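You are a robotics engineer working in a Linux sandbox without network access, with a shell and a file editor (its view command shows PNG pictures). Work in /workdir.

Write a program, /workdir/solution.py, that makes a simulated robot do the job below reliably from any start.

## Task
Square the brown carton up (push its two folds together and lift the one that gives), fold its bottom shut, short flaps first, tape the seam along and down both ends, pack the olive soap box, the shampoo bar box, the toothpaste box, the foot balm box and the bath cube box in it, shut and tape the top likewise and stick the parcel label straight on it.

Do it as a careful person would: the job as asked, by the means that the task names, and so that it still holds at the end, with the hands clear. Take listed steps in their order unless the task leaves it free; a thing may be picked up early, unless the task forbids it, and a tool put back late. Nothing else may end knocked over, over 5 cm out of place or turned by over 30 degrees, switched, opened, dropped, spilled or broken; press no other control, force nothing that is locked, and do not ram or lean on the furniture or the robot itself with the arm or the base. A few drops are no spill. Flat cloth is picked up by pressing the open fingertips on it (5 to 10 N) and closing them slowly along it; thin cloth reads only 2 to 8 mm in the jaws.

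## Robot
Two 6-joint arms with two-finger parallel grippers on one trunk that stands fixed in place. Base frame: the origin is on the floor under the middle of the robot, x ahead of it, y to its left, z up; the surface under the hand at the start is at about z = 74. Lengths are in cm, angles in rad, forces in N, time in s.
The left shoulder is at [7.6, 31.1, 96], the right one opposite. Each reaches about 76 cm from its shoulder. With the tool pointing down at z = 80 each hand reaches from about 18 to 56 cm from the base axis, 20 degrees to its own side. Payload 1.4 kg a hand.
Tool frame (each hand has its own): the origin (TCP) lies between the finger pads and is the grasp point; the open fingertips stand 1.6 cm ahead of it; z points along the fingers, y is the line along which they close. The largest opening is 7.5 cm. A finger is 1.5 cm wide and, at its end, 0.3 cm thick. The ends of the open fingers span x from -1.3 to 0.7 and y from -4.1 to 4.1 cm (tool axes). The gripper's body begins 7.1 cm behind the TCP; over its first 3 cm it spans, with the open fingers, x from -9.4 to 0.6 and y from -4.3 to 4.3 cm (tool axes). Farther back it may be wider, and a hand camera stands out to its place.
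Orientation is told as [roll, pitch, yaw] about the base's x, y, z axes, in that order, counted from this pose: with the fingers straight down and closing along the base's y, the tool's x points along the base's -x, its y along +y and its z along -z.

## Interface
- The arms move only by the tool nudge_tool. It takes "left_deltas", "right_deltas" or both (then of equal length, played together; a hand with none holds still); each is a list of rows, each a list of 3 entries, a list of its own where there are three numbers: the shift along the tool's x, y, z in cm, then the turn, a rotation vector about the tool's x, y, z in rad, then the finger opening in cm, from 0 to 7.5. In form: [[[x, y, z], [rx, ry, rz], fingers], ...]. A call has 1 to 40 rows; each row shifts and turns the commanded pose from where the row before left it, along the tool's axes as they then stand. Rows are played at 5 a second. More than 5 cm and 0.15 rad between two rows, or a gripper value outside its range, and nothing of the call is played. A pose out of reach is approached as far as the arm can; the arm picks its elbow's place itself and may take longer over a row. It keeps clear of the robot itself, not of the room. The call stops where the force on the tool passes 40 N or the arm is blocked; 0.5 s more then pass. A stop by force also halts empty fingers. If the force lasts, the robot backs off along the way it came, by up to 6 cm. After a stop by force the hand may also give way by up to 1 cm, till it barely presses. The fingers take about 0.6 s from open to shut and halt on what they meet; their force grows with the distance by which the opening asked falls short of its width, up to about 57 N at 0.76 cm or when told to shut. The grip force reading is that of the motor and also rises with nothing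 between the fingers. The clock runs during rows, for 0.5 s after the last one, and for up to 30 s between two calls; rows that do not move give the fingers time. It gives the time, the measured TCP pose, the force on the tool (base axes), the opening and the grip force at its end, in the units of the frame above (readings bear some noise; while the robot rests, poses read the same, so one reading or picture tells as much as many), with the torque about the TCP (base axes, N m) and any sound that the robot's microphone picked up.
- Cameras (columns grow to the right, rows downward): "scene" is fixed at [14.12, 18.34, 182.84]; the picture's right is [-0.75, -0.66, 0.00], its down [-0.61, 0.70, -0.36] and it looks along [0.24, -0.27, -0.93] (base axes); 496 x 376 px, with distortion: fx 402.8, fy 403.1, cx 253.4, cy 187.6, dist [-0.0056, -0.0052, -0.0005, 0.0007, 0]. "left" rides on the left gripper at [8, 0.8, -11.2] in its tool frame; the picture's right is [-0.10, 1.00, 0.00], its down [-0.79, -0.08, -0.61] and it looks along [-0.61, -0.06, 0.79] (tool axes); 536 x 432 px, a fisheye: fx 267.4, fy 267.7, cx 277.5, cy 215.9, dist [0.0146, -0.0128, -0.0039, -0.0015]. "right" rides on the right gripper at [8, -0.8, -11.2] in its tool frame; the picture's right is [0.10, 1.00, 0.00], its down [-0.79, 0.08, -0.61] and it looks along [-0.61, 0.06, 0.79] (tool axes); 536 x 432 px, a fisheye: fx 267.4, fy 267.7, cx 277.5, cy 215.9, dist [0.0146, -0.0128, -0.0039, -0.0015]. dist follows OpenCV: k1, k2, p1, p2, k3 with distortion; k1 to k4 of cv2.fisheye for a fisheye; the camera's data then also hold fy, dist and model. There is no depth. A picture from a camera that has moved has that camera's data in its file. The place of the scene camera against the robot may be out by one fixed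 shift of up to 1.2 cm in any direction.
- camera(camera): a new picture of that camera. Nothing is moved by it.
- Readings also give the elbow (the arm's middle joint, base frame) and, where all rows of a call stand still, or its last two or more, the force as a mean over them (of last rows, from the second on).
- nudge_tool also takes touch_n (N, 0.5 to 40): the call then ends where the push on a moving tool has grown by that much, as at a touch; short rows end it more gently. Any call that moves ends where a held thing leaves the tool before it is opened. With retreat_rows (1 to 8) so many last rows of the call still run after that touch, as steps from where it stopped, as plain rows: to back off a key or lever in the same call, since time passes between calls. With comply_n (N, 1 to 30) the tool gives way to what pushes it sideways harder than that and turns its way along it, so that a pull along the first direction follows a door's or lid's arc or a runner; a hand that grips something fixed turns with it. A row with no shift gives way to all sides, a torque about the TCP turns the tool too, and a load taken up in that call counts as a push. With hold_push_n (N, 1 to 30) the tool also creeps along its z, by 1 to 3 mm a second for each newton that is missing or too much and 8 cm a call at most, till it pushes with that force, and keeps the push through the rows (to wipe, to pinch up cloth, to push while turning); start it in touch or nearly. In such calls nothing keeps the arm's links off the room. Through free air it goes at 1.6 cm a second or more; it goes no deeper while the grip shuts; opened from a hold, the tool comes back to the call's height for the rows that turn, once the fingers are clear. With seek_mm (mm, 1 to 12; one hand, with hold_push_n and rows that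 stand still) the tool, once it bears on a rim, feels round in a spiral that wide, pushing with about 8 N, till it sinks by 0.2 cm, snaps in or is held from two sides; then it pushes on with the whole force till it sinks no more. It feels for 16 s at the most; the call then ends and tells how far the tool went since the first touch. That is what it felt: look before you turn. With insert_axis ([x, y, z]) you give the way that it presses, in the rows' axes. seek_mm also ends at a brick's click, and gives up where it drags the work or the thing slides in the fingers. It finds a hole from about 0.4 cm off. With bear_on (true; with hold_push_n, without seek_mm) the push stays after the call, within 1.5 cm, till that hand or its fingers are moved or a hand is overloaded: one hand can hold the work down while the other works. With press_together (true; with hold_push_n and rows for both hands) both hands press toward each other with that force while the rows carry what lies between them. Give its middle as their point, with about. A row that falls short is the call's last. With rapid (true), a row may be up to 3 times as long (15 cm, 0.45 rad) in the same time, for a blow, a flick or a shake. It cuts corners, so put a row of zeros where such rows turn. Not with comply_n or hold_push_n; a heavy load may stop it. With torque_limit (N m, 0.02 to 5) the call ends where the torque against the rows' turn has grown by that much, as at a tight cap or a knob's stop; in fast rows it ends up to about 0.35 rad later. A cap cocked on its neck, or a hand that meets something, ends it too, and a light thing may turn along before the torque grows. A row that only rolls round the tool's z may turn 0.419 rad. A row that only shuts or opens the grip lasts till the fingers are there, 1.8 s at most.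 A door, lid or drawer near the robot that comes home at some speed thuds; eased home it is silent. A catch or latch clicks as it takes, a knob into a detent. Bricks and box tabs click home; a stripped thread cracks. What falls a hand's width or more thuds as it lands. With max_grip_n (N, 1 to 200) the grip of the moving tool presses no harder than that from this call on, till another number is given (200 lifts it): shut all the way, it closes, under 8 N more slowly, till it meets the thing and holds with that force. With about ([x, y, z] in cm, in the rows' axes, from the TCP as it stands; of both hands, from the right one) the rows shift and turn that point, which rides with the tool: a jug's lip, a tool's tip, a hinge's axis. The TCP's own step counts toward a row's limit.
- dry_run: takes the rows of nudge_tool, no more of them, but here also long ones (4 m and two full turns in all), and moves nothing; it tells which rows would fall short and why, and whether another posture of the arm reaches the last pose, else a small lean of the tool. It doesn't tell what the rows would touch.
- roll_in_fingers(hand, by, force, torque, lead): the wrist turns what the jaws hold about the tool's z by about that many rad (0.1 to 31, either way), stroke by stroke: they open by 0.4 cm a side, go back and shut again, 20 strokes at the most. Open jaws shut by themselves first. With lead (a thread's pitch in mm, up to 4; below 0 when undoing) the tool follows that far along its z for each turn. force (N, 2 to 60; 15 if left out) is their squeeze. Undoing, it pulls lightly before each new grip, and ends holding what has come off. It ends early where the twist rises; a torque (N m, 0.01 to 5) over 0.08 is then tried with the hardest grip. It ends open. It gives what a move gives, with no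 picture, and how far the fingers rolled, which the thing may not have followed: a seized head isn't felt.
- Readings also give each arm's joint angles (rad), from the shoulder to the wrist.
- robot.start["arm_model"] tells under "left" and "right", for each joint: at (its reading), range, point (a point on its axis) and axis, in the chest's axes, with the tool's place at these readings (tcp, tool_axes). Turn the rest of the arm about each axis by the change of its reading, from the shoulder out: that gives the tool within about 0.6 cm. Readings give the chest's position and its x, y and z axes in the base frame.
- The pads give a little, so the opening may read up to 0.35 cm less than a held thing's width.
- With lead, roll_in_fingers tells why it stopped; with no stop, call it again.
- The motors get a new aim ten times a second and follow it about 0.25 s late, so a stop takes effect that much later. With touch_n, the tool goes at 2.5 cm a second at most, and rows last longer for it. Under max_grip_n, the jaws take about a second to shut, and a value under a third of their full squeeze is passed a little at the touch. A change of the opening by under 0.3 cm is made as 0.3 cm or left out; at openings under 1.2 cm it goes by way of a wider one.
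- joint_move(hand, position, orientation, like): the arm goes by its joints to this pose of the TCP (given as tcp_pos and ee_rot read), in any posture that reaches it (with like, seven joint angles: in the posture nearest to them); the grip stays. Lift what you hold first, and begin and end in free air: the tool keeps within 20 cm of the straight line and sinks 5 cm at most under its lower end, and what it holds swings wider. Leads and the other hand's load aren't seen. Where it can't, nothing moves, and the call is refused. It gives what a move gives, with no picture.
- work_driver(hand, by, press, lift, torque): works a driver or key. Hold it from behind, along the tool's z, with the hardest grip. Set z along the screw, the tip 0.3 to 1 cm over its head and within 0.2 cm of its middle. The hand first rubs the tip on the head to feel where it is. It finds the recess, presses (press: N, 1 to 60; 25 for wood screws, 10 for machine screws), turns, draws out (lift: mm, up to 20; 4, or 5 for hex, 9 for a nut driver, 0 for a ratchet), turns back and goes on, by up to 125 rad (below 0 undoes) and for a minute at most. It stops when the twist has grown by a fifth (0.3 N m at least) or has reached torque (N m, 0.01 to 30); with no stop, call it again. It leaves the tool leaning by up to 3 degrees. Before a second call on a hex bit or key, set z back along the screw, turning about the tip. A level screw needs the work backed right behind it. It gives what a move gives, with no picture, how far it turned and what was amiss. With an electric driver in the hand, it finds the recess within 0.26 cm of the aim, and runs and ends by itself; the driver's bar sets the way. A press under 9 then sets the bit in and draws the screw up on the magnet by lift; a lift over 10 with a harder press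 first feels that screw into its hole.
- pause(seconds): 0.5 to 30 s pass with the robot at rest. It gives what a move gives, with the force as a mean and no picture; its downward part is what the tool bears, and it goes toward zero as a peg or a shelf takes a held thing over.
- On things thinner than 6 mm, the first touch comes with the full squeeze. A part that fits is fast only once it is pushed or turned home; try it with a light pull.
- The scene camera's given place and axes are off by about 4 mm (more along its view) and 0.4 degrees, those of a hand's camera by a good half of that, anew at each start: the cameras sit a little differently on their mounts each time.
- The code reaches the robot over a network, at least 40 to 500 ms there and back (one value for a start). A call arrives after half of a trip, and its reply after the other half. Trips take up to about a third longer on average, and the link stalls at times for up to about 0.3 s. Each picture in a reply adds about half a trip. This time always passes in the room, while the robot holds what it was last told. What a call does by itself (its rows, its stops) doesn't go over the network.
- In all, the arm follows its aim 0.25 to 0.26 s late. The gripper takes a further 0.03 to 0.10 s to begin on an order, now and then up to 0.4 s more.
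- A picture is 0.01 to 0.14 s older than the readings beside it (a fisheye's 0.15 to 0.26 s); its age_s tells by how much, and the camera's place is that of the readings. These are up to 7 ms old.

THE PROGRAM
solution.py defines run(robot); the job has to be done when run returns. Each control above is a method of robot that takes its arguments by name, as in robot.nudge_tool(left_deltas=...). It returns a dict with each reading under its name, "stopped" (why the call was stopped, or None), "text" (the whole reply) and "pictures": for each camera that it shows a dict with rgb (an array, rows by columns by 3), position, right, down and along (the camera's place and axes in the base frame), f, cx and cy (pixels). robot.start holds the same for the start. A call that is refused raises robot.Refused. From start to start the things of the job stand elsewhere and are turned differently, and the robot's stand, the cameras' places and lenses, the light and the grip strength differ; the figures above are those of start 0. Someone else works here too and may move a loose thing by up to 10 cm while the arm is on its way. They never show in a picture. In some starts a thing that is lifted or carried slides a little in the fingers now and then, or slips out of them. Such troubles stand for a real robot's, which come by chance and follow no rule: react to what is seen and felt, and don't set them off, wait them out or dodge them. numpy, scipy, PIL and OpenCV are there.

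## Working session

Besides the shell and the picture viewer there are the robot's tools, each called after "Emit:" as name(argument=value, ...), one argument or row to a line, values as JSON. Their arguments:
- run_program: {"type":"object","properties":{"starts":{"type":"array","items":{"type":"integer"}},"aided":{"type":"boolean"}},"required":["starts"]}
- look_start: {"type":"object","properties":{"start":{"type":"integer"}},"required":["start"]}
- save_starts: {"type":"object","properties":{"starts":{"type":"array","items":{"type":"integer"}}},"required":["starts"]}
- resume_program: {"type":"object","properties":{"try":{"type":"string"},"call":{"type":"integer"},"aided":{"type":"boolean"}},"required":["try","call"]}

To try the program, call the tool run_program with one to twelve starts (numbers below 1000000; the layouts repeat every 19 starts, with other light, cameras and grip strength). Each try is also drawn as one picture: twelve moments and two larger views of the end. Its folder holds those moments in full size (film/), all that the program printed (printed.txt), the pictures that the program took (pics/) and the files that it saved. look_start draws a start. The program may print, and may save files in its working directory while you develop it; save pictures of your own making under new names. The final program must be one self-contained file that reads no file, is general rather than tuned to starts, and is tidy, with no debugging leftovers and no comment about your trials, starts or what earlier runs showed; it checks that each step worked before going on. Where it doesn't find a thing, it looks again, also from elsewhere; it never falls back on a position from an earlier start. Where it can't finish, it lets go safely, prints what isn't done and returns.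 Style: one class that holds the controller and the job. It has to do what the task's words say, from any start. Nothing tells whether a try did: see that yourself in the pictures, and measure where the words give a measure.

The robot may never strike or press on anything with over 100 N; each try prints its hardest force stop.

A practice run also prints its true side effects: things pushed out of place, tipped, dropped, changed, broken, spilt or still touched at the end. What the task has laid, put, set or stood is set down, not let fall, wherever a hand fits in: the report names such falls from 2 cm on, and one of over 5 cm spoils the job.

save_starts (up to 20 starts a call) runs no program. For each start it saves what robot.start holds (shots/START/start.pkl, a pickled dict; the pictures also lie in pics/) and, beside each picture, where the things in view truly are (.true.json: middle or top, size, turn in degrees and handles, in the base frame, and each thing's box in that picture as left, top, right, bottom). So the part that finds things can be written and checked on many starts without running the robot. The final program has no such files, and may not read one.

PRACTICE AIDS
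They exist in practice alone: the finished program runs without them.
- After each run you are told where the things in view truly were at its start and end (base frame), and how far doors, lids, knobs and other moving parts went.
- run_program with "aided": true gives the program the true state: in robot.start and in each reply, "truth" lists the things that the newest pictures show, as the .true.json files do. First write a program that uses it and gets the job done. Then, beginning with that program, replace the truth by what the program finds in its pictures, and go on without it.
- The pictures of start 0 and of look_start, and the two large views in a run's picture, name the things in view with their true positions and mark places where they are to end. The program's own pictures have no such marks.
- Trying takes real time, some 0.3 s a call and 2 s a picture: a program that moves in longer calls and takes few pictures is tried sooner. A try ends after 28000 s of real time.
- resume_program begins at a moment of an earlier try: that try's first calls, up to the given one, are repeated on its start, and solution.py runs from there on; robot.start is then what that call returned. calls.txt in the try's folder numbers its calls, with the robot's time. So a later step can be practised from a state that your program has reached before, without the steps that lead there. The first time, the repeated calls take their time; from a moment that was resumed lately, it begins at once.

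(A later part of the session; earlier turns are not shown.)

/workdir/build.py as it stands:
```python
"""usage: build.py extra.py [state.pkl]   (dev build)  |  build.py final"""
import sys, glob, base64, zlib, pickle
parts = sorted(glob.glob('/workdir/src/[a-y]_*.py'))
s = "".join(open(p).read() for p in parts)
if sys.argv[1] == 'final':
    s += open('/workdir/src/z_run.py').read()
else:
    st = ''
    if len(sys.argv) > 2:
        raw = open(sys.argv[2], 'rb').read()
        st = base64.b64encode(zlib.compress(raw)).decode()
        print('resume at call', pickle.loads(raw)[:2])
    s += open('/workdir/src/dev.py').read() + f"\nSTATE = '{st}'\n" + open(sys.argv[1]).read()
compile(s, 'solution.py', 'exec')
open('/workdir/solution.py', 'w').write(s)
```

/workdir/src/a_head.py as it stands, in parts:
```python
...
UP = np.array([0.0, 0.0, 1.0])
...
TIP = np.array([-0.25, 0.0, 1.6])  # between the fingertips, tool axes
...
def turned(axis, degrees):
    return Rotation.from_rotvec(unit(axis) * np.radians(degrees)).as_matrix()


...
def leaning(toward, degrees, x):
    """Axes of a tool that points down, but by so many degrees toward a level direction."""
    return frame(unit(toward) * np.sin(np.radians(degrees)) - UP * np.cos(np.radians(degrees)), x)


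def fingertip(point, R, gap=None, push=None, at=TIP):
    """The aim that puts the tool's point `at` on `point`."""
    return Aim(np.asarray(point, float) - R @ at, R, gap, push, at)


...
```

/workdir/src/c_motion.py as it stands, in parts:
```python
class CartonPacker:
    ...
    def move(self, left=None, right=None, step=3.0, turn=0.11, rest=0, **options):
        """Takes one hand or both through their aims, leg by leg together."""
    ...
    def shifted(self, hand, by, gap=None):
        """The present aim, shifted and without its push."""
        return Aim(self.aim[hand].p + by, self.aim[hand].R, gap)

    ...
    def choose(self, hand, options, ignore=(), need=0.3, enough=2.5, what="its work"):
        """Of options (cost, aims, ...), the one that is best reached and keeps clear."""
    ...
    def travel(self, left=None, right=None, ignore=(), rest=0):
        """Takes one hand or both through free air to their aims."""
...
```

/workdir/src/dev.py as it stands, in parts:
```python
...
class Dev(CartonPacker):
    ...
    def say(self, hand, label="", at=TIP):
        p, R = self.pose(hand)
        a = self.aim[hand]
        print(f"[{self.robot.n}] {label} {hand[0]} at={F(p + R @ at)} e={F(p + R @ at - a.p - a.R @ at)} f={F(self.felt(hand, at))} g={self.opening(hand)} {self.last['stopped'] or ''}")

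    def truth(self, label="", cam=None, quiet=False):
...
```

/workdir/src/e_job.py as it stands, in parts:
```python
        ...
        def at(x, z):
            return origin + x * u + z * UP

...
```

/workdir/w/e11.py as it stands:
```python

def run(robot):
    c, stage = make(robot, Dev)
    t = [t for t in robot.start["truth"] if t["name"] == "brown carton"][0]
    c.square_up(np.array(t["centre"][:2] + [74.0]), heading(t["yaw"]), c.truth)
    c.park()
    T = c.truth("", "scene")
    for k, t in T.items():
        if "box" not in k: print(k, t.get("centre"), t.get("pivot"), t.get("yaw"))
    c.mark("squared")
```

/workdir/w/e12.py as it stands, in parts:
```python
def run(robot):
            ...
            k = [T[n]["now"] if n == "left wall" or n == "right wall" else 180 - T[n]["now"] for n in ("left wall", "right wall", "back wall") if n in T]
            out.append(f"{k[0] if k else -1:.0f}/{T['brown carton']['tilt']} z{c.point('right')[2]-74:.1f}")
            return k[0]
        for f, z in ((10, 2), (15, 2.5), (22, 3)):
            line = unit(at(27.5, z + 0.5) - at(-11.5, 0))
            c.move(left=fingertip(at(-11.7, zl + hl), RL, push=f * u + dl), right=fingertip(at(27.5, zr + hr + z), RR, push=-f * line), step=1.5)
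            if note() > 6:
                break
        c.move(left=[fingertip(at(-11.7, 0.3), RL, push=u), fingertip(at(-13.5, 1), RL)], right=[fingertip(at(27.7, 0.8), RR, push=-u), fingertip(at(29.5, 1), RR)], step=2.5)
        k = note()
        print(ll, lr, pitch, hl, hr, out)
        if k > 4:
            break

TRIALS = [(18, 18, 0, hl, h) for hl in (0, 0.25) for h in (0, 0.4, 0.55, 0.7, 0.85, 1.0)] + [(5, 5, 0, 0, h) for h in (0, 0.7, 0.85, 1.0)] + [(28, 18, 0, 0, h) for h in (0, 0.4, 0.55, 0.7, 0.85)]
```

Emit:
run_program(
  starts=[17],
  aided=true,
)

```text
start 17: the program ran to its end; ended at 189 s after 127 calls; force stops 0; side effects: kit bar is still touched; picture: runs/018_start17/film.png
truly, at the start (base frame, cm): brown carton middle [44.0, -7.0, 74.2], turned -90.0 degrees; olive soap box middle [37.2, 25.6, 75.5], turned -82.0 degrees; brown carton inside top [39.5, -7.0, 82.3], turned -90.0 degrees; shampoo bar box middle [47.0, 14.9, 75.5], turned 52.0 degrees; toothpaste box middle [51.0, 26.6, 75.5], turned 82.0 degrees; foot balm box middle [61.7, 2.4, 75.8], turned -160.0 degrees; bath cube box middle [64.6, 19.1, 75.6], turned -110.0 degrees; parcel label middle [66.0, -35.0, 81.5], turned -90.0 degrees; brown carton front bottom flap middle [34.9, -7.0, 74.2], turned to 0.0 degrees (shut 90.0, open 0.0); brown carton left bottom flap middle [35.3, -3.5, 74.8], turned to 0.0 degrees (shut 90.0, open 0.0); brown carton back bottom flap middle [34.9, -23.0, 75.1], turned to 0.0 degrees (shut 90.0, open 0.0); brown carton left wall middle [44.0, -3.5, 74.8], turned to 2.0 degrees (shut 90.0, open 0.0); brown carton back wall middle [44.0, -23.0, 75.1], turned to 178.0 degrees (shut 90.0, open 0.0); brown carton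 front top flap middle [53.1, -7.0, 74.2], turned to 0.0 degrees (shut 90.0, open 0.0); brown carton left top flap middle [52.7, -3.5, 74.8], turned to 0.0 degrees (shut 90.0, open 0.0); brown carton back top flap middle [53.1, -23.0, 75.1], turned to 0.0 degrees (shut 90.0, open 0.0)
truly, at the end (base frame, cm): brown carton middle [43.7, 19.8, 74.2], turned -88.0 degrees; olive soap box middle [36.2, 35.1, 75.5], turned -85.0 degrees; brown carton inside top [39.3, 19.7, 82.3], turned -88.0 degrees; shampoo bar box middle [46.7, 36.1, 75.5], turned 44.0 degrees; toothpaste box middle [56.2, 39.6, 75.5], turned 48.0 degrees; foot balm box middle [61.7, 2.4, 75.8], turned -160.0 degrees; bath cube box middle [64.6, 19.1, 75.6], turned -110.0 degrees; parcel label middle [66.0, -35.0, 81.5], turned -90.0 degrees; brown carton left wall middle [43.6, 23.4, 74.8], turned to 2.0 degrees (shut 90.0, open 0.0); brown carton right wall middle [44.3, 0.3, 74.5], turned to 2.0 degrees (shut 90.0, open 0.0); brown carton left bottom flap middle [34.9, 23.1, 74.8], turned to 0.2 degrees (shut 90.0, open 0.0); brown carton left top flap middle [52.4, 23.6, 74.8], turned to 0.2 degrees (shut 90.0, open 0.0); brown carton right bottom flap middle [35.5, 0.1, 74.4], turned to -0.1 degrees (shut 90.0, open 0.0); brown carton back wall middle [44.2, 3.9, 75.1], turned to 178.0 degrees (shut 90.0, open 0.0); brown carton front bottom flap middle [34.6, 19.6, 74.2], turned to 0.1 degrees (shut 90.0, open 0.0); brown carton front top flap middle [52.8, 20.1, 74.2], turned to 0.2 degrees (shut 90.0, open 0.0)
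truly, parts that move: brown carton front bottom flap turns from 90 (shut) to 0 (open) degrees: 0 at the start, 0 to 0.3 on the way, 0.1 at the end; brown carton left bottom flap turns from 90 (shut) to 0 (open) degrees: 0 at the start, 0 to 0.2 on the way, 0.2 at the end; brown carton back bottom flap turns from 90 (shut) to 0 (open) degrees: 0 at the start, 0 to 0.4 on the way, 0.4 at the end; brown carton left wall turns from 90 (shut) to 0 (open) degrees: 2 at the start, 2 to 11.5 on the way, 2 at the end; brown carton back wall turns from 90 (shut) to 0 (open) degrees: 178 at the start, 168.5 to 178 on the way, 178 at the end; brown carton front top flap turns from 90 (shut) to 0 (open) degrees: 0 at the start, 0 to 0.3 on the way, 0.2 at the end; brown carton left top flap turns from 90 (shut) to 0 (open) degrees: 0 at the start, 0 to 0.2 on the way, 0.2 at the end; brown carton back top flap turns from 90 (shut) to 0 (open) degrees: 0 at the start, 0 to 0.4 on the way, 0.4 at the end
  T2  bbf=0 btf=0 bw=178 fbf=0 lbf=0 ltf=0 lw=2 ([44.0, -7.0, 74.2], -90.0, 0)
18 18 0 0 0 ['floor -0.11 0.14 at 0.08 0.12', '2/2 z1.7', '2/3 z2.3', '2/3 z2.7', '2/0 z1.2']
18 18 0 0 0.4 ['floor -0.12 0.17 at 0.04 0.26', '2/3 z2.2', '2/4 z2.9', '2/4 z3.3', '2/0 z1.1']
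18 18 0 0 0.55 ['floor -0.04 0.20 at -0.00 0.37', '2/3 z2.4', '2/3 z2.9', '2/4 z3.4', '2/0 z1.1']
18 18 0 0 0.7 ['floor -0.11 0.16 at 0.06 0.56', '2/2 z2.3', '2/3 z3.0', '2/4 z3.5', '2/0 z1.0']
18 18 0 0 0.85 ['floor -0.14 0.15 at 0.08 0.63', '2/2 z2.5', '2/4 z3.3', '2/4 z3.7', '2/0 z1.1']
18 18 0 0 1.0 ['floor -0.14 0.18 at 0.05 0.87', '3/2 z2.8', '10/0 z3.4', '2/0 z1.0']
18 18 0 0.25 0 ['floor -0.16 0.18 at 1.04 0.12', '2/0 z2.7', '2/0 z3.9', '2/0 z5.6', '2/0 z1.2']
18 18 0 0.25 0.4 ['floor -0.11 0.18 at 0.78 0.37', '2/0 z3.2', '2/0 z4.4', '2/0 z6.1', '2/0 z1.0']
18 18 0 0.25 0.55 ['floor 1.36 0.15 at 0.63 0.42', '2/0 z3.4', '2/0 z4.6', '2/0 z6.3', '2/0 z1.2']
18 18 0 0.25 0.7 ['floor 1.27 0.16 at 0.51 0.67', '2/0 z3.6', '2/0 z4.8', '2/0 z6.6', '2/0 z1.1']
18 18 0 0.25 0.85 ['floor 1.17 0.16 at 0.46 0.86', '2/0 z3.9', '2/0 z5.1', '2/0 z6.9', '2/0 z1.1']
18 18 0 0.25 1.0 ['floor 1.25 0.21 at 0.41 1.00', '2/0 z4.1', '2/0 z5.3', '2/0 z7.0', '2/0 z1.2']
5 5 0 0 0 ['floor 0.59 -0.00 at -0.16 0.11', '2/2 z1.5', '2/3 z2.1', '2/3 z2.6', '2/0 z1.0']
5 5 0 0 0.7 ['floor 0.43 0.02 at -0.24 0.82', '2/2 z2.3', '2/3 z2.8', '2/4 z3.3', '2/0 z1.0']
5 5 0 0 0.85 ['floor 0.25 -0.00 at -0.22 0.91', '2/2 z2.5', '2/3 z3.0', '2/4 z3.5', '2/0 z0.9']
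5 5 0 0 1.0 ['floor -0.08 0.02 at 0.08 0.99', '2/2 z2.6', '2/3 z3.2', '12/0 z3.8', '2/0 z0.8']
28 18 0 0 0 ['floor 1.16 0.18 at -0.06 0.28', '2/2 z2.8', '2/0 z4.5', '2/0 z6.3', '2/0 z1.2']
28 18 0 0 0.4 ['floor 1.51 0.20 at -0.10 0.69', '2/0 z3.8', '2/0 z5.1', '2/0 z7.1', '2/0 z1.1']
28 18 0 0 0.55 ['floor 1.48 0.28 at -0.14 0.86', '2/0 z4.0', '2/0 z5.7', '2/0 z7.5', '2/0 z1.0']
28 18 0 0 0.7 ['floor 1.55 0.27 at -0.22 1.03', '2/0 z4.2', '2/0 z5.8', '2/0 z7.9', '2/0 z0.8']
28 18 0 0 0.85 ['floor 1.46 0.25 at -0.27 1.30', '2/0 z4.5', '2/0 z5.8', '2/0 z8.2', '2/0 z0.9']
```

```bash
cd /workdir; python3 - <<'E'
s=open('/workdir/w/e12.py').read()
s=s.replace('''        c.move(left=[fingertip(at(-11.7, 0.3), RL, push=u), fingertip(at(-13.5, 1), RL)], right=[fingertip(at(27.7, 0.8), RR, push=-u), fingertip(at(29.5, 1), RR)], step=2.5)
''','''        c.move(left=fingertip(at(-11.7, 0.1), RL, push=u), right=fingertip(at(27.7, 0.6), RR, push=-u), step=2.5)
        back = (np.array([44, -5, 74]) - at(0, 0)) @ u
        c.move(left=[fingertip(at(-11.5 + max(back, 0) + 0.5, 0.1), RL), fingertip(at(-13.5, 1), RL)], right=[fingertip(at(30 + max(back, 0), 0.8), RR), fingertip(at(30, 2), RR)], step=2.5)
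''')
s=s[:s.index("TRIALS = ")]+"TRIALS = [(20, lr, 0, 0, 0) for lr in (-15, -8, 0, 8)] + [(ll, -8, 0, 0, 0) for ll in (10, 28)] + [(20, lr, 0, 0, 0.5) for lr in (-15, -5)] + [(20, lr, 0, 0, 1.0) for lr in (-5, 10, 20)] + [(20, 20, 0, 0, h) for h in (0.8, 0.9, 1.1, 1.2)]\n"
open('/workdir/w/e12.py','w').write(s)
E
python3 build.py w/e12.py
```

```text
(no output)
```

Emit:
run_program(
  starts=[17],
  aided=true,
)

```text
start 17: the program crashed; ended at 120 s after 82 calls; force stops 0; side effects: none; picture: runs/019_start17/film.png
truly, at the start (base frame, cm): brown carton middle [44.0, -7.0, 74.2], turned -90.0 degrees; olive soap box middle [37.2, 25.6, 75.5], turned -82.0 degrees; brown carton inside top [39.5, -7.0, 82.3], turned -90.0 degrees; shampoo bar box middle [47.0, 14.9, 75.5], turned 52.0 degrees; toothpaste box middle [51.0, 26.6, 75.5], turned 82.0 degrees; foot balm box middle [61.7, 2.4, 75.8], turned -160.0 degrees; bath cube box middle [64.6, 19.1, 75.6], turned -110.0 degrees; parcel label middle [66.0, -35.0, 81.5], turned -90.0 degrees; brown carton front bottom flap middle [34.9, -7.0, 74.2], turned to 0.0 degrees (shut 90.0, open 0.0); brown carton left bottom flap middle [35.3, -3.5, 74.8], turned to 0.0 degrees (shut 90.0, open 0.0); brown carton back bottom flap middle [34.9, -23.0, 75.1], turned to 0.0 degrees (shut 90.0, open 0.0); brown carton left wall middle [44.0, -3.5, 74.8], turned to 2.0 degrees (shut 90.0, open 0.0); brown carton back wall middle [44.0, -23.0, 75.1], turned to 178.0 degrees (shut 90.0, open 0.0); brown carton front top flap middle [53.1, -7.0, 74.2], turned to 0.0 degrees (shut 90.0, open 0.0); brown carton left top flap middle [52.7, -3.5, 74.8], turned to 0.0 degrees (shut 90.0, open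 0.0); brown carton back top flap middle [53.1, -23.0, 75.1], turned to 0.0 degrees (shut 90.0, open 0.0)
truly, at the end (base frame, cm): brown carton middle [44.4, -19.3, 74.2], turned -82.0 degrees; olive soap box middle [37.2, 25.6, 75.5], turned -82.0 degrees; brown carton inside top [40.0, -19.9, 82.3], turned -82.0 degrees; shampoo bar box middle [47.0, 14.9, 75.5], turned 52.0 degrees; toothpaste box middle [51.0, 26.6, 75.5], turned 82.0 degrees; foot balm box middle [61.7, 2.4, 75.8], turned -160.0 degrees; bath cube box middle [64.6, 19.1, 75.6], turned -110.0 degrees; parcel label middle [66.0, -35.0, 81.5], turned -90.0 degrees; brown carton back wall middle [46.6, -35.1, 75.1], turned to 178.0 degrees (shut 90.0, open 0.0); brown carton left wall middle [44.0, -15.8, 74.8], turned to 2.0 degrees (shut 90.0, open 0.0); brown carton back bottom flap middle [37.5, -36.4, 75.1], turned to 0.2 degrees (shut 90.0, open 0.0); brown carton left bottom flap middle [35.3, -17.0, 74.8], turned to 0.0 degrees (shut 90.0, open 0.0); brown carton left top flap middle [52.6, -14.7, 74.8], turned to 0.1 degrees (shut 90.0, open 0.0); brown carton back top flap middle [55.6, -33.9, 75.1], turned to 0.3 degrees (shut 90.0, open 0.0); brown carton front bottom flap middle [35.4, -20.5, 74.2], turned to 0.2 degrees (shut 90.0, open 0.0); brown carton front top flap middle [53.5, -18.1, 74.2], turned to 0.0 degrees (shut 90.0, open 0.0)
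truly, parts that move: brown carton front bottom flap turns from 90 (shut) to 0 (open) degrees: 0 at the start, 0 to 0.2 on the way, 0.2 at the end; brown carton left bottom flap turns from 90 (shut) to 0 (open) degrees: 0 at the start, 0 to 0.1 on the way, 0 at the end; brown carton back bottom flap turns from 90 (shut) to 0 (open) degrees: 0 at the start, 0 to 0.3 on the way, 0.2 at the end; brown carton left wall turns from 90 (shut) to 0 (open) degrees: 2 at the start, 2 to 14.5 on the way, 2 at the end; brown carton back wall turns from 90 (shut) to 0 (open) degrees: 178 at the start, 165.5 to 178 on the way, 178 at the end; brown carton front top flap turns from 90 (shut) to 0 (open) degrees: 0 at the start, 0 to 0.1 on the way, 0 at the end; brown carton left top flap turns from 90 (shut) to 0 (open) degrees: 0 at the start, 0 to 0.1 on the way, 0.1 at the end; brown carton back top flap turns from 90 (shut) to 0 (open) degrees: 0 at the start, 0 to 0.3 on the way, 0.3 at the end
  T2  bbf=0 btf=0 bw=178 fbf=0 lbf=0 ltf=0 lw=2 ([44.0, -7.0, 74.2], -90.0, 0)
20 -15 0 0 0 ['floor -0.10 -0.20 at 0.08 -0.03', '2/2 z1.3', '9/0 z1.8', '2/0 z1.6']
20 -8 0 0 0 ['floor -0.13 -0.10 at 0.06 -0.01', '2/2 z1.5', '2/3 z1.9', '12/0 z2.7', '2/0 z1.4']
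20 0 0 0 0 ['floor -0.08 -0.10 at 0.07 0.02', '2/2 z1.5', '2/3 z2.0', '11/0 z2.6', '2/0 z1.4']
20 8 0 0 0 ['floor -0.11 -0.02 at 0.08 0.08', '2/2 z1.6', '2/3 z2.0', '2/4 z2.6', '2/0 z1.5']
10 -8 0 0 0 ['floor -0.06 -0.16 at 0.05 0.01', '2/2 z1.3', '2/3 z1.9', '2/4 z2.3', '2/0 z1.4']
28 -8 0 0 0 ['floor -0.20 -0.17 at 0.04 -0.00', '2/2 z1.4', '2/3 z1.7', '12/0 z2.6', '2/0 z1.5']
20 -15 0 0 0.5 ['floor -0.14 -0.21 at 0.06 0.09', '2/3 z1.7', '2/3 z2.1', '13/0 z2.8', '2/0 z1.4']
20 -5 0 0 0.5 ['floor -0.13 -0.16 at 0.09 0.12', '2/3 z1.9', '2/4 z2.3', '14/0 z3.1', '2/0 z1.5']
20 -5 0 0 1.0 ['floor -0.17 -0.19 at 0.07 0.57', '2/3 z2.3', '2/4 z2.7', '14/0 z3.6', '2/0 z1.4']
20 10 0 0 1.0 ['floor -0.15 0.02 at 0.03 0.69', '2/3 z2.6', '2/4 z3.1', '13/0 z3.7', '2/0 z1.5']
20 20 0 0 1.0 ['floor -0.15 0.68 at 0.05 0.76', '2/0 z4.4', '2/0 z5.6', '2/0 z7.4', '2/0 z1.6']
Traceback (most recent call last):
  File "solution.py", line 594, in run
    c.move(left=fingertip(at(-11.7, zl + hl), RL, push=f * u + dl), right=fingertip(at(27.5, zr + hr + z), RR, push=-f * line), step=1.5)
    ~~~~~~^^^^^^^^^^^^^^^^^^^^^^^^^^^^^^^^^^^^^^^^^^^^^^^^^^^^^^^^^^^^^^^^^^^^^^^^^^^^^^^^^^^^^^^^^^^^^^^^^^^^^^^^^^^^^^^^^^^^^^^^^^^^^^^
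  File "solution.py", line 260, in move
    raise Trouble(f"the {hand} arm does not reach far enough")
<run_path>.Trouble: the right arm does not reach far enough
```

```bash
cd /workdir
cat > src/e_job.py <<'E'

    # ---------------------------------------------------------------- the job

    def start_job(self):
        pass

    def square_up(self, origin, u, truth):
        v = np.cross(UP, u)

        def at(x, z):
            return origin + x * u + z * UP

        def prop(pitch):
            R = leaning(u, 20, -v) @ turned([0, 1, 0], -pitch)
            return lambda x, z, push=None: fingertip(at(x, z), R, 0.0, push)

        def lifter(pitch):
            def axes(angle):
                return leaning(u, np.interp(angle, [15, 90], [10, 32]), -v) @ turned([0, 1, 0], -pitch)

            def low(x, z, push=None):
                return fingertip(at(x, z), axes(0), 0.0, push)

            def arc(angle, press, drive):
                R, spoke = axes(angle), turned(v, -angle) @ u
                face = TIP + np.array([0, -0.5 * np.sign(R[:, 1] @ u), -1.2])
                return fingertip(at(11.5, 0.4) + 16.3 * spoke, R, 0.0, -press * spoke + drive * np.cross(spoke, v), face)
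            return low, arc

        pitches = (0, 10, 20, 30, -10, -20)
        hold = self.choose("left", [(abs(p) / 30, [a(-13.5, 6), a(-11.7, 0, 22 * u)], a) for p in pitches for a in [prop(p)]], ("table", "carton"))[2]
        _, _, low, arc = self.choose("right", [
            (abs(p) / 30, [low(29.5, 6), low(27.7, 3, -22 * u)] + [arc(a, 5, 1.5) for a in (30, 60, 90, 120, 150)], low, arc)
            for p in pitches for low, arc in [lifter(p)]], ("table", "carton", "arm"))
        self.travel(left=hold(-13.5, 6), right=low(29.5, 6))
        self.move(left=[hold(-13, 0.5), hold(-13, 0, -1.5 * UP), hold(-11.7, 0, 3 * u - 1.5 * UP), hold(-11.7, 0, 10 * u - 1.5 * UP), hold(-11.7, 0, 22 * u - 1.5 * UP)],
                  right=[low(29, 0.5), low(29, 0, -UP), low(27.7, 0, -3 * u - UP), low(27.7, 1.5, -10 * u), low(27.5, 3, -22 * u - 2 * UP)], step=1.5)
        truth("", "scene")
        for angle, press in ((20, 14), (30, 9), (45, 6), (60, 5), (75, 5), (90, 5)):
            aim = arc(angle, press, 1.5)
            self.move(left=hold(-11.7, 0, -(aim.push @ u) * u - 1.5 * UP), right=aim, step=1.5)
            truth(angle); self.say("right", at=aim.at)
        self.move(left=[hold(-14, 2), hold(-30, 12)])
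        for angle in (105, 120, 135, 150):
            self.move(right=arc(angle, 5, 1.5), step=1.5)
            truth(angle); self.say("right", at=aim.at)
        truth("", "scene")
        self.move(right=[arc(angle, 2, 0) for angle in (135, 120, 105, 92)], step=1.5)
        truth("back")
        self.move(right=self.shifted("right", 4 * u + 3 * UP), step=2)
        truth("released", "scene")
E
python3 build.py w/e11.py
```

```text
(no output)
```

Emit:
run_program(
  starts=[17],
  aided=true,
)

```text
start 17: the program ran to its end; ended at 30 s after 20 calls; force stops 0; side effects: none; picture: runs/020_start17/film.png
truly, at the start (base frame, cm): brown carton middle [44.0, -7.0, 74.2], turned -90.0 degrees; olive soap box middle [37.2, 25.6, 75.5], turned -82.0 degrees; brown carton inside top [39.5, -7.0, 82.3], turned -90.0 degrees; shampoo bar box middle [47.0, 14.9, 75.5], turned 52.0 degrees; toothpaste box middle [51.0, 26.6, 75.5], turned 82.0 degrees; foot balm box middle [61.7, 2.4, 75.8], turned -160.0 degrees; bath cube box middle [64.6, 19.1, 75.6], turned -110.0 degrees; parcel label middle [66.0, -35.0, 81.5], turned -90.0 degrees; brown carton front bottom flap middle [34.9, -7.0, 74.2], turned to 0.0 degrees (shut 90.0, open 0.0); brown carton left bottom flap middle [35.3, -3.5, 74.8], turned to 0.0 degrees (shut 90.0, open 0.0); brown carton back bottom flap middle [34.9, -23.0, 75.1], turned to 0.0 degrees (shut 90.0, open 0.0); brown carton left wall middle [44.0, -3.5, 74.8], turned to 2.0 degrees (shut 90.0, open 0.0); brown carton back wall middle [44.0, -23.0, 75.1], turned to 178.0 degrees (shut 90.0, open 0.0); brown carton front top flap middle [53.1, -7.0, 74.2], turned to 0.0 degrees (shut 90.0, open 0.0);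 brown carton left top flap middle [52.7, -3.5, 74.8], turned to 0.0 degrees (shut 90.0, open 0.0); brown carton back top flap middle [53.1, -23.0, 75.1], turned to 0.0 degrees (shut 90.0, open 0.0)
truly, at the end (base frame, cm): brown carton middle [43.7, 5.7, 76.3], turned -90.0 degrees; olive soap box middle [37.2, 25.6, 75.5], turned -82.0 degrees; brown carton inside top [39.1, 5.0, 84.3], turned -90.0 degrees; shampoo bar box middle [47.0, 18.6, 75.5], turned 58.0 degrees; toothpaste box middle [51.1, 27.1, 75.5], turned 81.0 degrees; foot balm box middle [61.7, 2.4, 75.8], turned -160.0 degrees; bath cube box middle [64.6, 19.1, 75.6], turned -110.0 degrees; parcel label middle [66.0, -35.0, 81.5], turned -90.0 degrees
truly, parts that move: brown carton front bottom flap turns from 90 (shut) to 0 (open) degrees: 0 at the start, 0 to 0.1 on the way, 0.1 at the end; brown carton left bottom flap turns from 90 (shut) to 0 (open) degrees: 0 at the start, 0 to 0 on the way, 0 at the end; brown carton back bottom flap turns from 90 (shut) to 0 (open) degrees: 0 at the start, -0.6 to 0 on the way, -0.6 at the end; brown carton left wall turns from 90 (shut) to 0 (open) degrees: 2 at the start, 2 to 2.2 on the way, 2 at the end; brown carton back wall turns from 90 (shut) to 0 (open) degrees: 178 at the start, 177.8 to 178 on the way, 178 at the end; brown carton front top flap turns from 90 (shut) to 0 (open) degrees: 0 at the start, -0.5 to 0 on the way, -0.5 at the end; brown carton left top flap turns from 90 (shut) to 0 (open) degrees: 0 at the start, 0 to 0.4 on the way, 0.4 at the end; brown carton back top flap turns from 90 (shut) to 0 (open) degrees: 0 at the start, 0 to 0 on the way, -0 at the end
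  T3  bbf=0 bw=178 fbf=0 ftf=0 lbf=0 ltf=0 lw=2 ([43.9, -7.2, 74.9], -91.0, 3)
  T4 20 bbf=0 bw=178 fbf=0 ftf=0 lbf=0 ltf=0 lw=2 ([43.9, -7.1, 75.3], -91.0, 6)
[4]  r at=(42.9 -33.6 79.0) e=(-1.1 0.2 -1.0) f=(0.0 13.1 0.5) g=0.0 
  T5 30 bbf=0 btf=0 bw=178 fbf=0 ftf=0 lbf=0 ltf=0 lw=2 ([43.9, -7.0, 76.2], -91.0, 10)
[5]  r at=(43.0 -33.2 81.8) e=(-1.0 -0.6 -0.8) f=(0.1 10.4 -0.2) g=0.0 
  T6 45 bbf=0 btf=0 bw=178 fbf=0 ftf=0 lbf=0 ltf=0 lw=2 ([44.0, -6.2, 77.3], -91.0, 16)
[6]  r at=(43.1 -31.7 85.5) e=(-0.9 -1.7 -0.4) f=(-0.2 9.6 -0.6) g=0.0 
  T7 60 bbf=0 btf=0 bw=178 fbf=0 ftf=0 lbf=0 ltf=0 lw=2 ([44.1, -5.0, 78.3], -91.0, 21)
[7]  r at=(43.0 -29.6 88.9) e=(-1.0 -3.0 0.4) f=(0.1 10.0 -3.1) g=0.0 
  T8 75 bbf=0 btf=0 bw=178 fbf=0 ftf=0 lbf=0 ltf=0 lw=2 ([44.0, -4.4, 79.2], -92.0, 26)
[8]  r at=(42.5 -27.9 91.8) e=(-1.5 -5.2 1.7) f=(0.5 13.2 -6.3) g=0.0 
  T9 90 bbf=0 btf=0 bw=178 fbf=0 ftf=0 lbf=0 ltf=0 lw=2 ([44.1, -4.0, 80.1], -91.0, 31)
[9]  r at=(42.7 -26.3 94.5) e=(-1.3 -7.8 3.8) f=(0.0 17.7 -9.6) g=0.0 
  T11 105 bbf=-1 btf=-0 bw=178 fbf=0 ftf=-0 lbf=0 ltf=0 lw=2 ([43.7, 5.7, 76.3], -90.0, 5)
[11]  r at=(43.5 -13.9 88.6) e=(-0.5 0.4 -1.5) f=(-0.2 -0.1 -0.3) g=0.0 
  T12 120 bbf=-1 btf=-0 bw=178 fbf=0 ftf=-0 lbf=0 ltf=0 lw=2 ([43.7, 5.7, 76.3], -90.0, 5)
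[12]  r at=(43.4 -10.7 87.0) e=(-0.6 -0.3 -1.5) f=(-0.1 -0.1 0.1) g=0.0 
  T13 135 bbf=-1 btf=-0 bw=178 fbf=0 ftf=-0 lbf=0 ltf=0 lw=2 ([43.7, 5.7, 76.3], -90.0, 5)
[13]  r at=(43.3 -8.0 84.6) e=(-0.7 -1.1 -1.4) f=(-0.1 -0.3 0.2) g=0.0 
  T14 150 bbf=-1 btf=-0 bw=178 fbf=0 ftf=-0 lbf=0 ltf=0 lw=2 ([43.7, 5.7, 76.3], -90.0, 5)
[14]  r at=(43.4 -6.2 81.5) e=(-0.6 -1.9 -1.0) f=(-0.3 -0.4 0.3) g=0.0 
  T15  bbf=-1 btf=-0 bw=178 fbf=0 ftf=-0 lbf=0 ltf=0 lw=2 ([43.7, 5.7, 76.3], -90.0, 5)
  T16 back bbf=-1 btf=-0 bw=178 fbf=0 ftf=-0 lbf=0 ltf=0 lw=2 ([43.7, 5.7, 76.3], -90.0, 5)
  T18 released bbf=-1 btf=-0 bw=178 fbf=0 ftf=-0 lbf=0 ltf=0 lw=2 ([43.7, 5.7, 76.3], -90.0, 5)
  T20   ([43.7, 5.7, 76.3], -90.0, 5)
brown carton [43.7, 5.7, 76.3] None -90.0
inside None None -90.0
parcel label [66.0, -35.0, 81.5] None -90.0
== squared call 20 t=30
```

```bash
cd /workdir; ls; ls src w runs | head -120
```

```text
build.py
pics
runs
shots
solution.py
src
start0
w
runs:
002_start0
003_start0
004_start0
005_start1
005_start15
005_start16
005_start18
006_start17
007_start18
008_start18
009_start18
010_start18
011_start18
012_start18
013_start17
014_start17
015_start17
016_start17
017_start17
018_start17
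019_start17
020_start17

src:
a_head.py
c_motion.py
dev.py
e_job.py

w:
all0.png
all1.png
base.py
board.png
cam.py
dev.py
e1.py
e10.py
e11.py
e12.py
e2.py
e3.py
e4.py
e5.py
e6.py
e7.py
e8.py
e9.py
gun.py
kin.py
look.py
m.png
m2.png
mont.py
r0.png
s0.png
s1.py
t1.py
t2.py
t3.py
```

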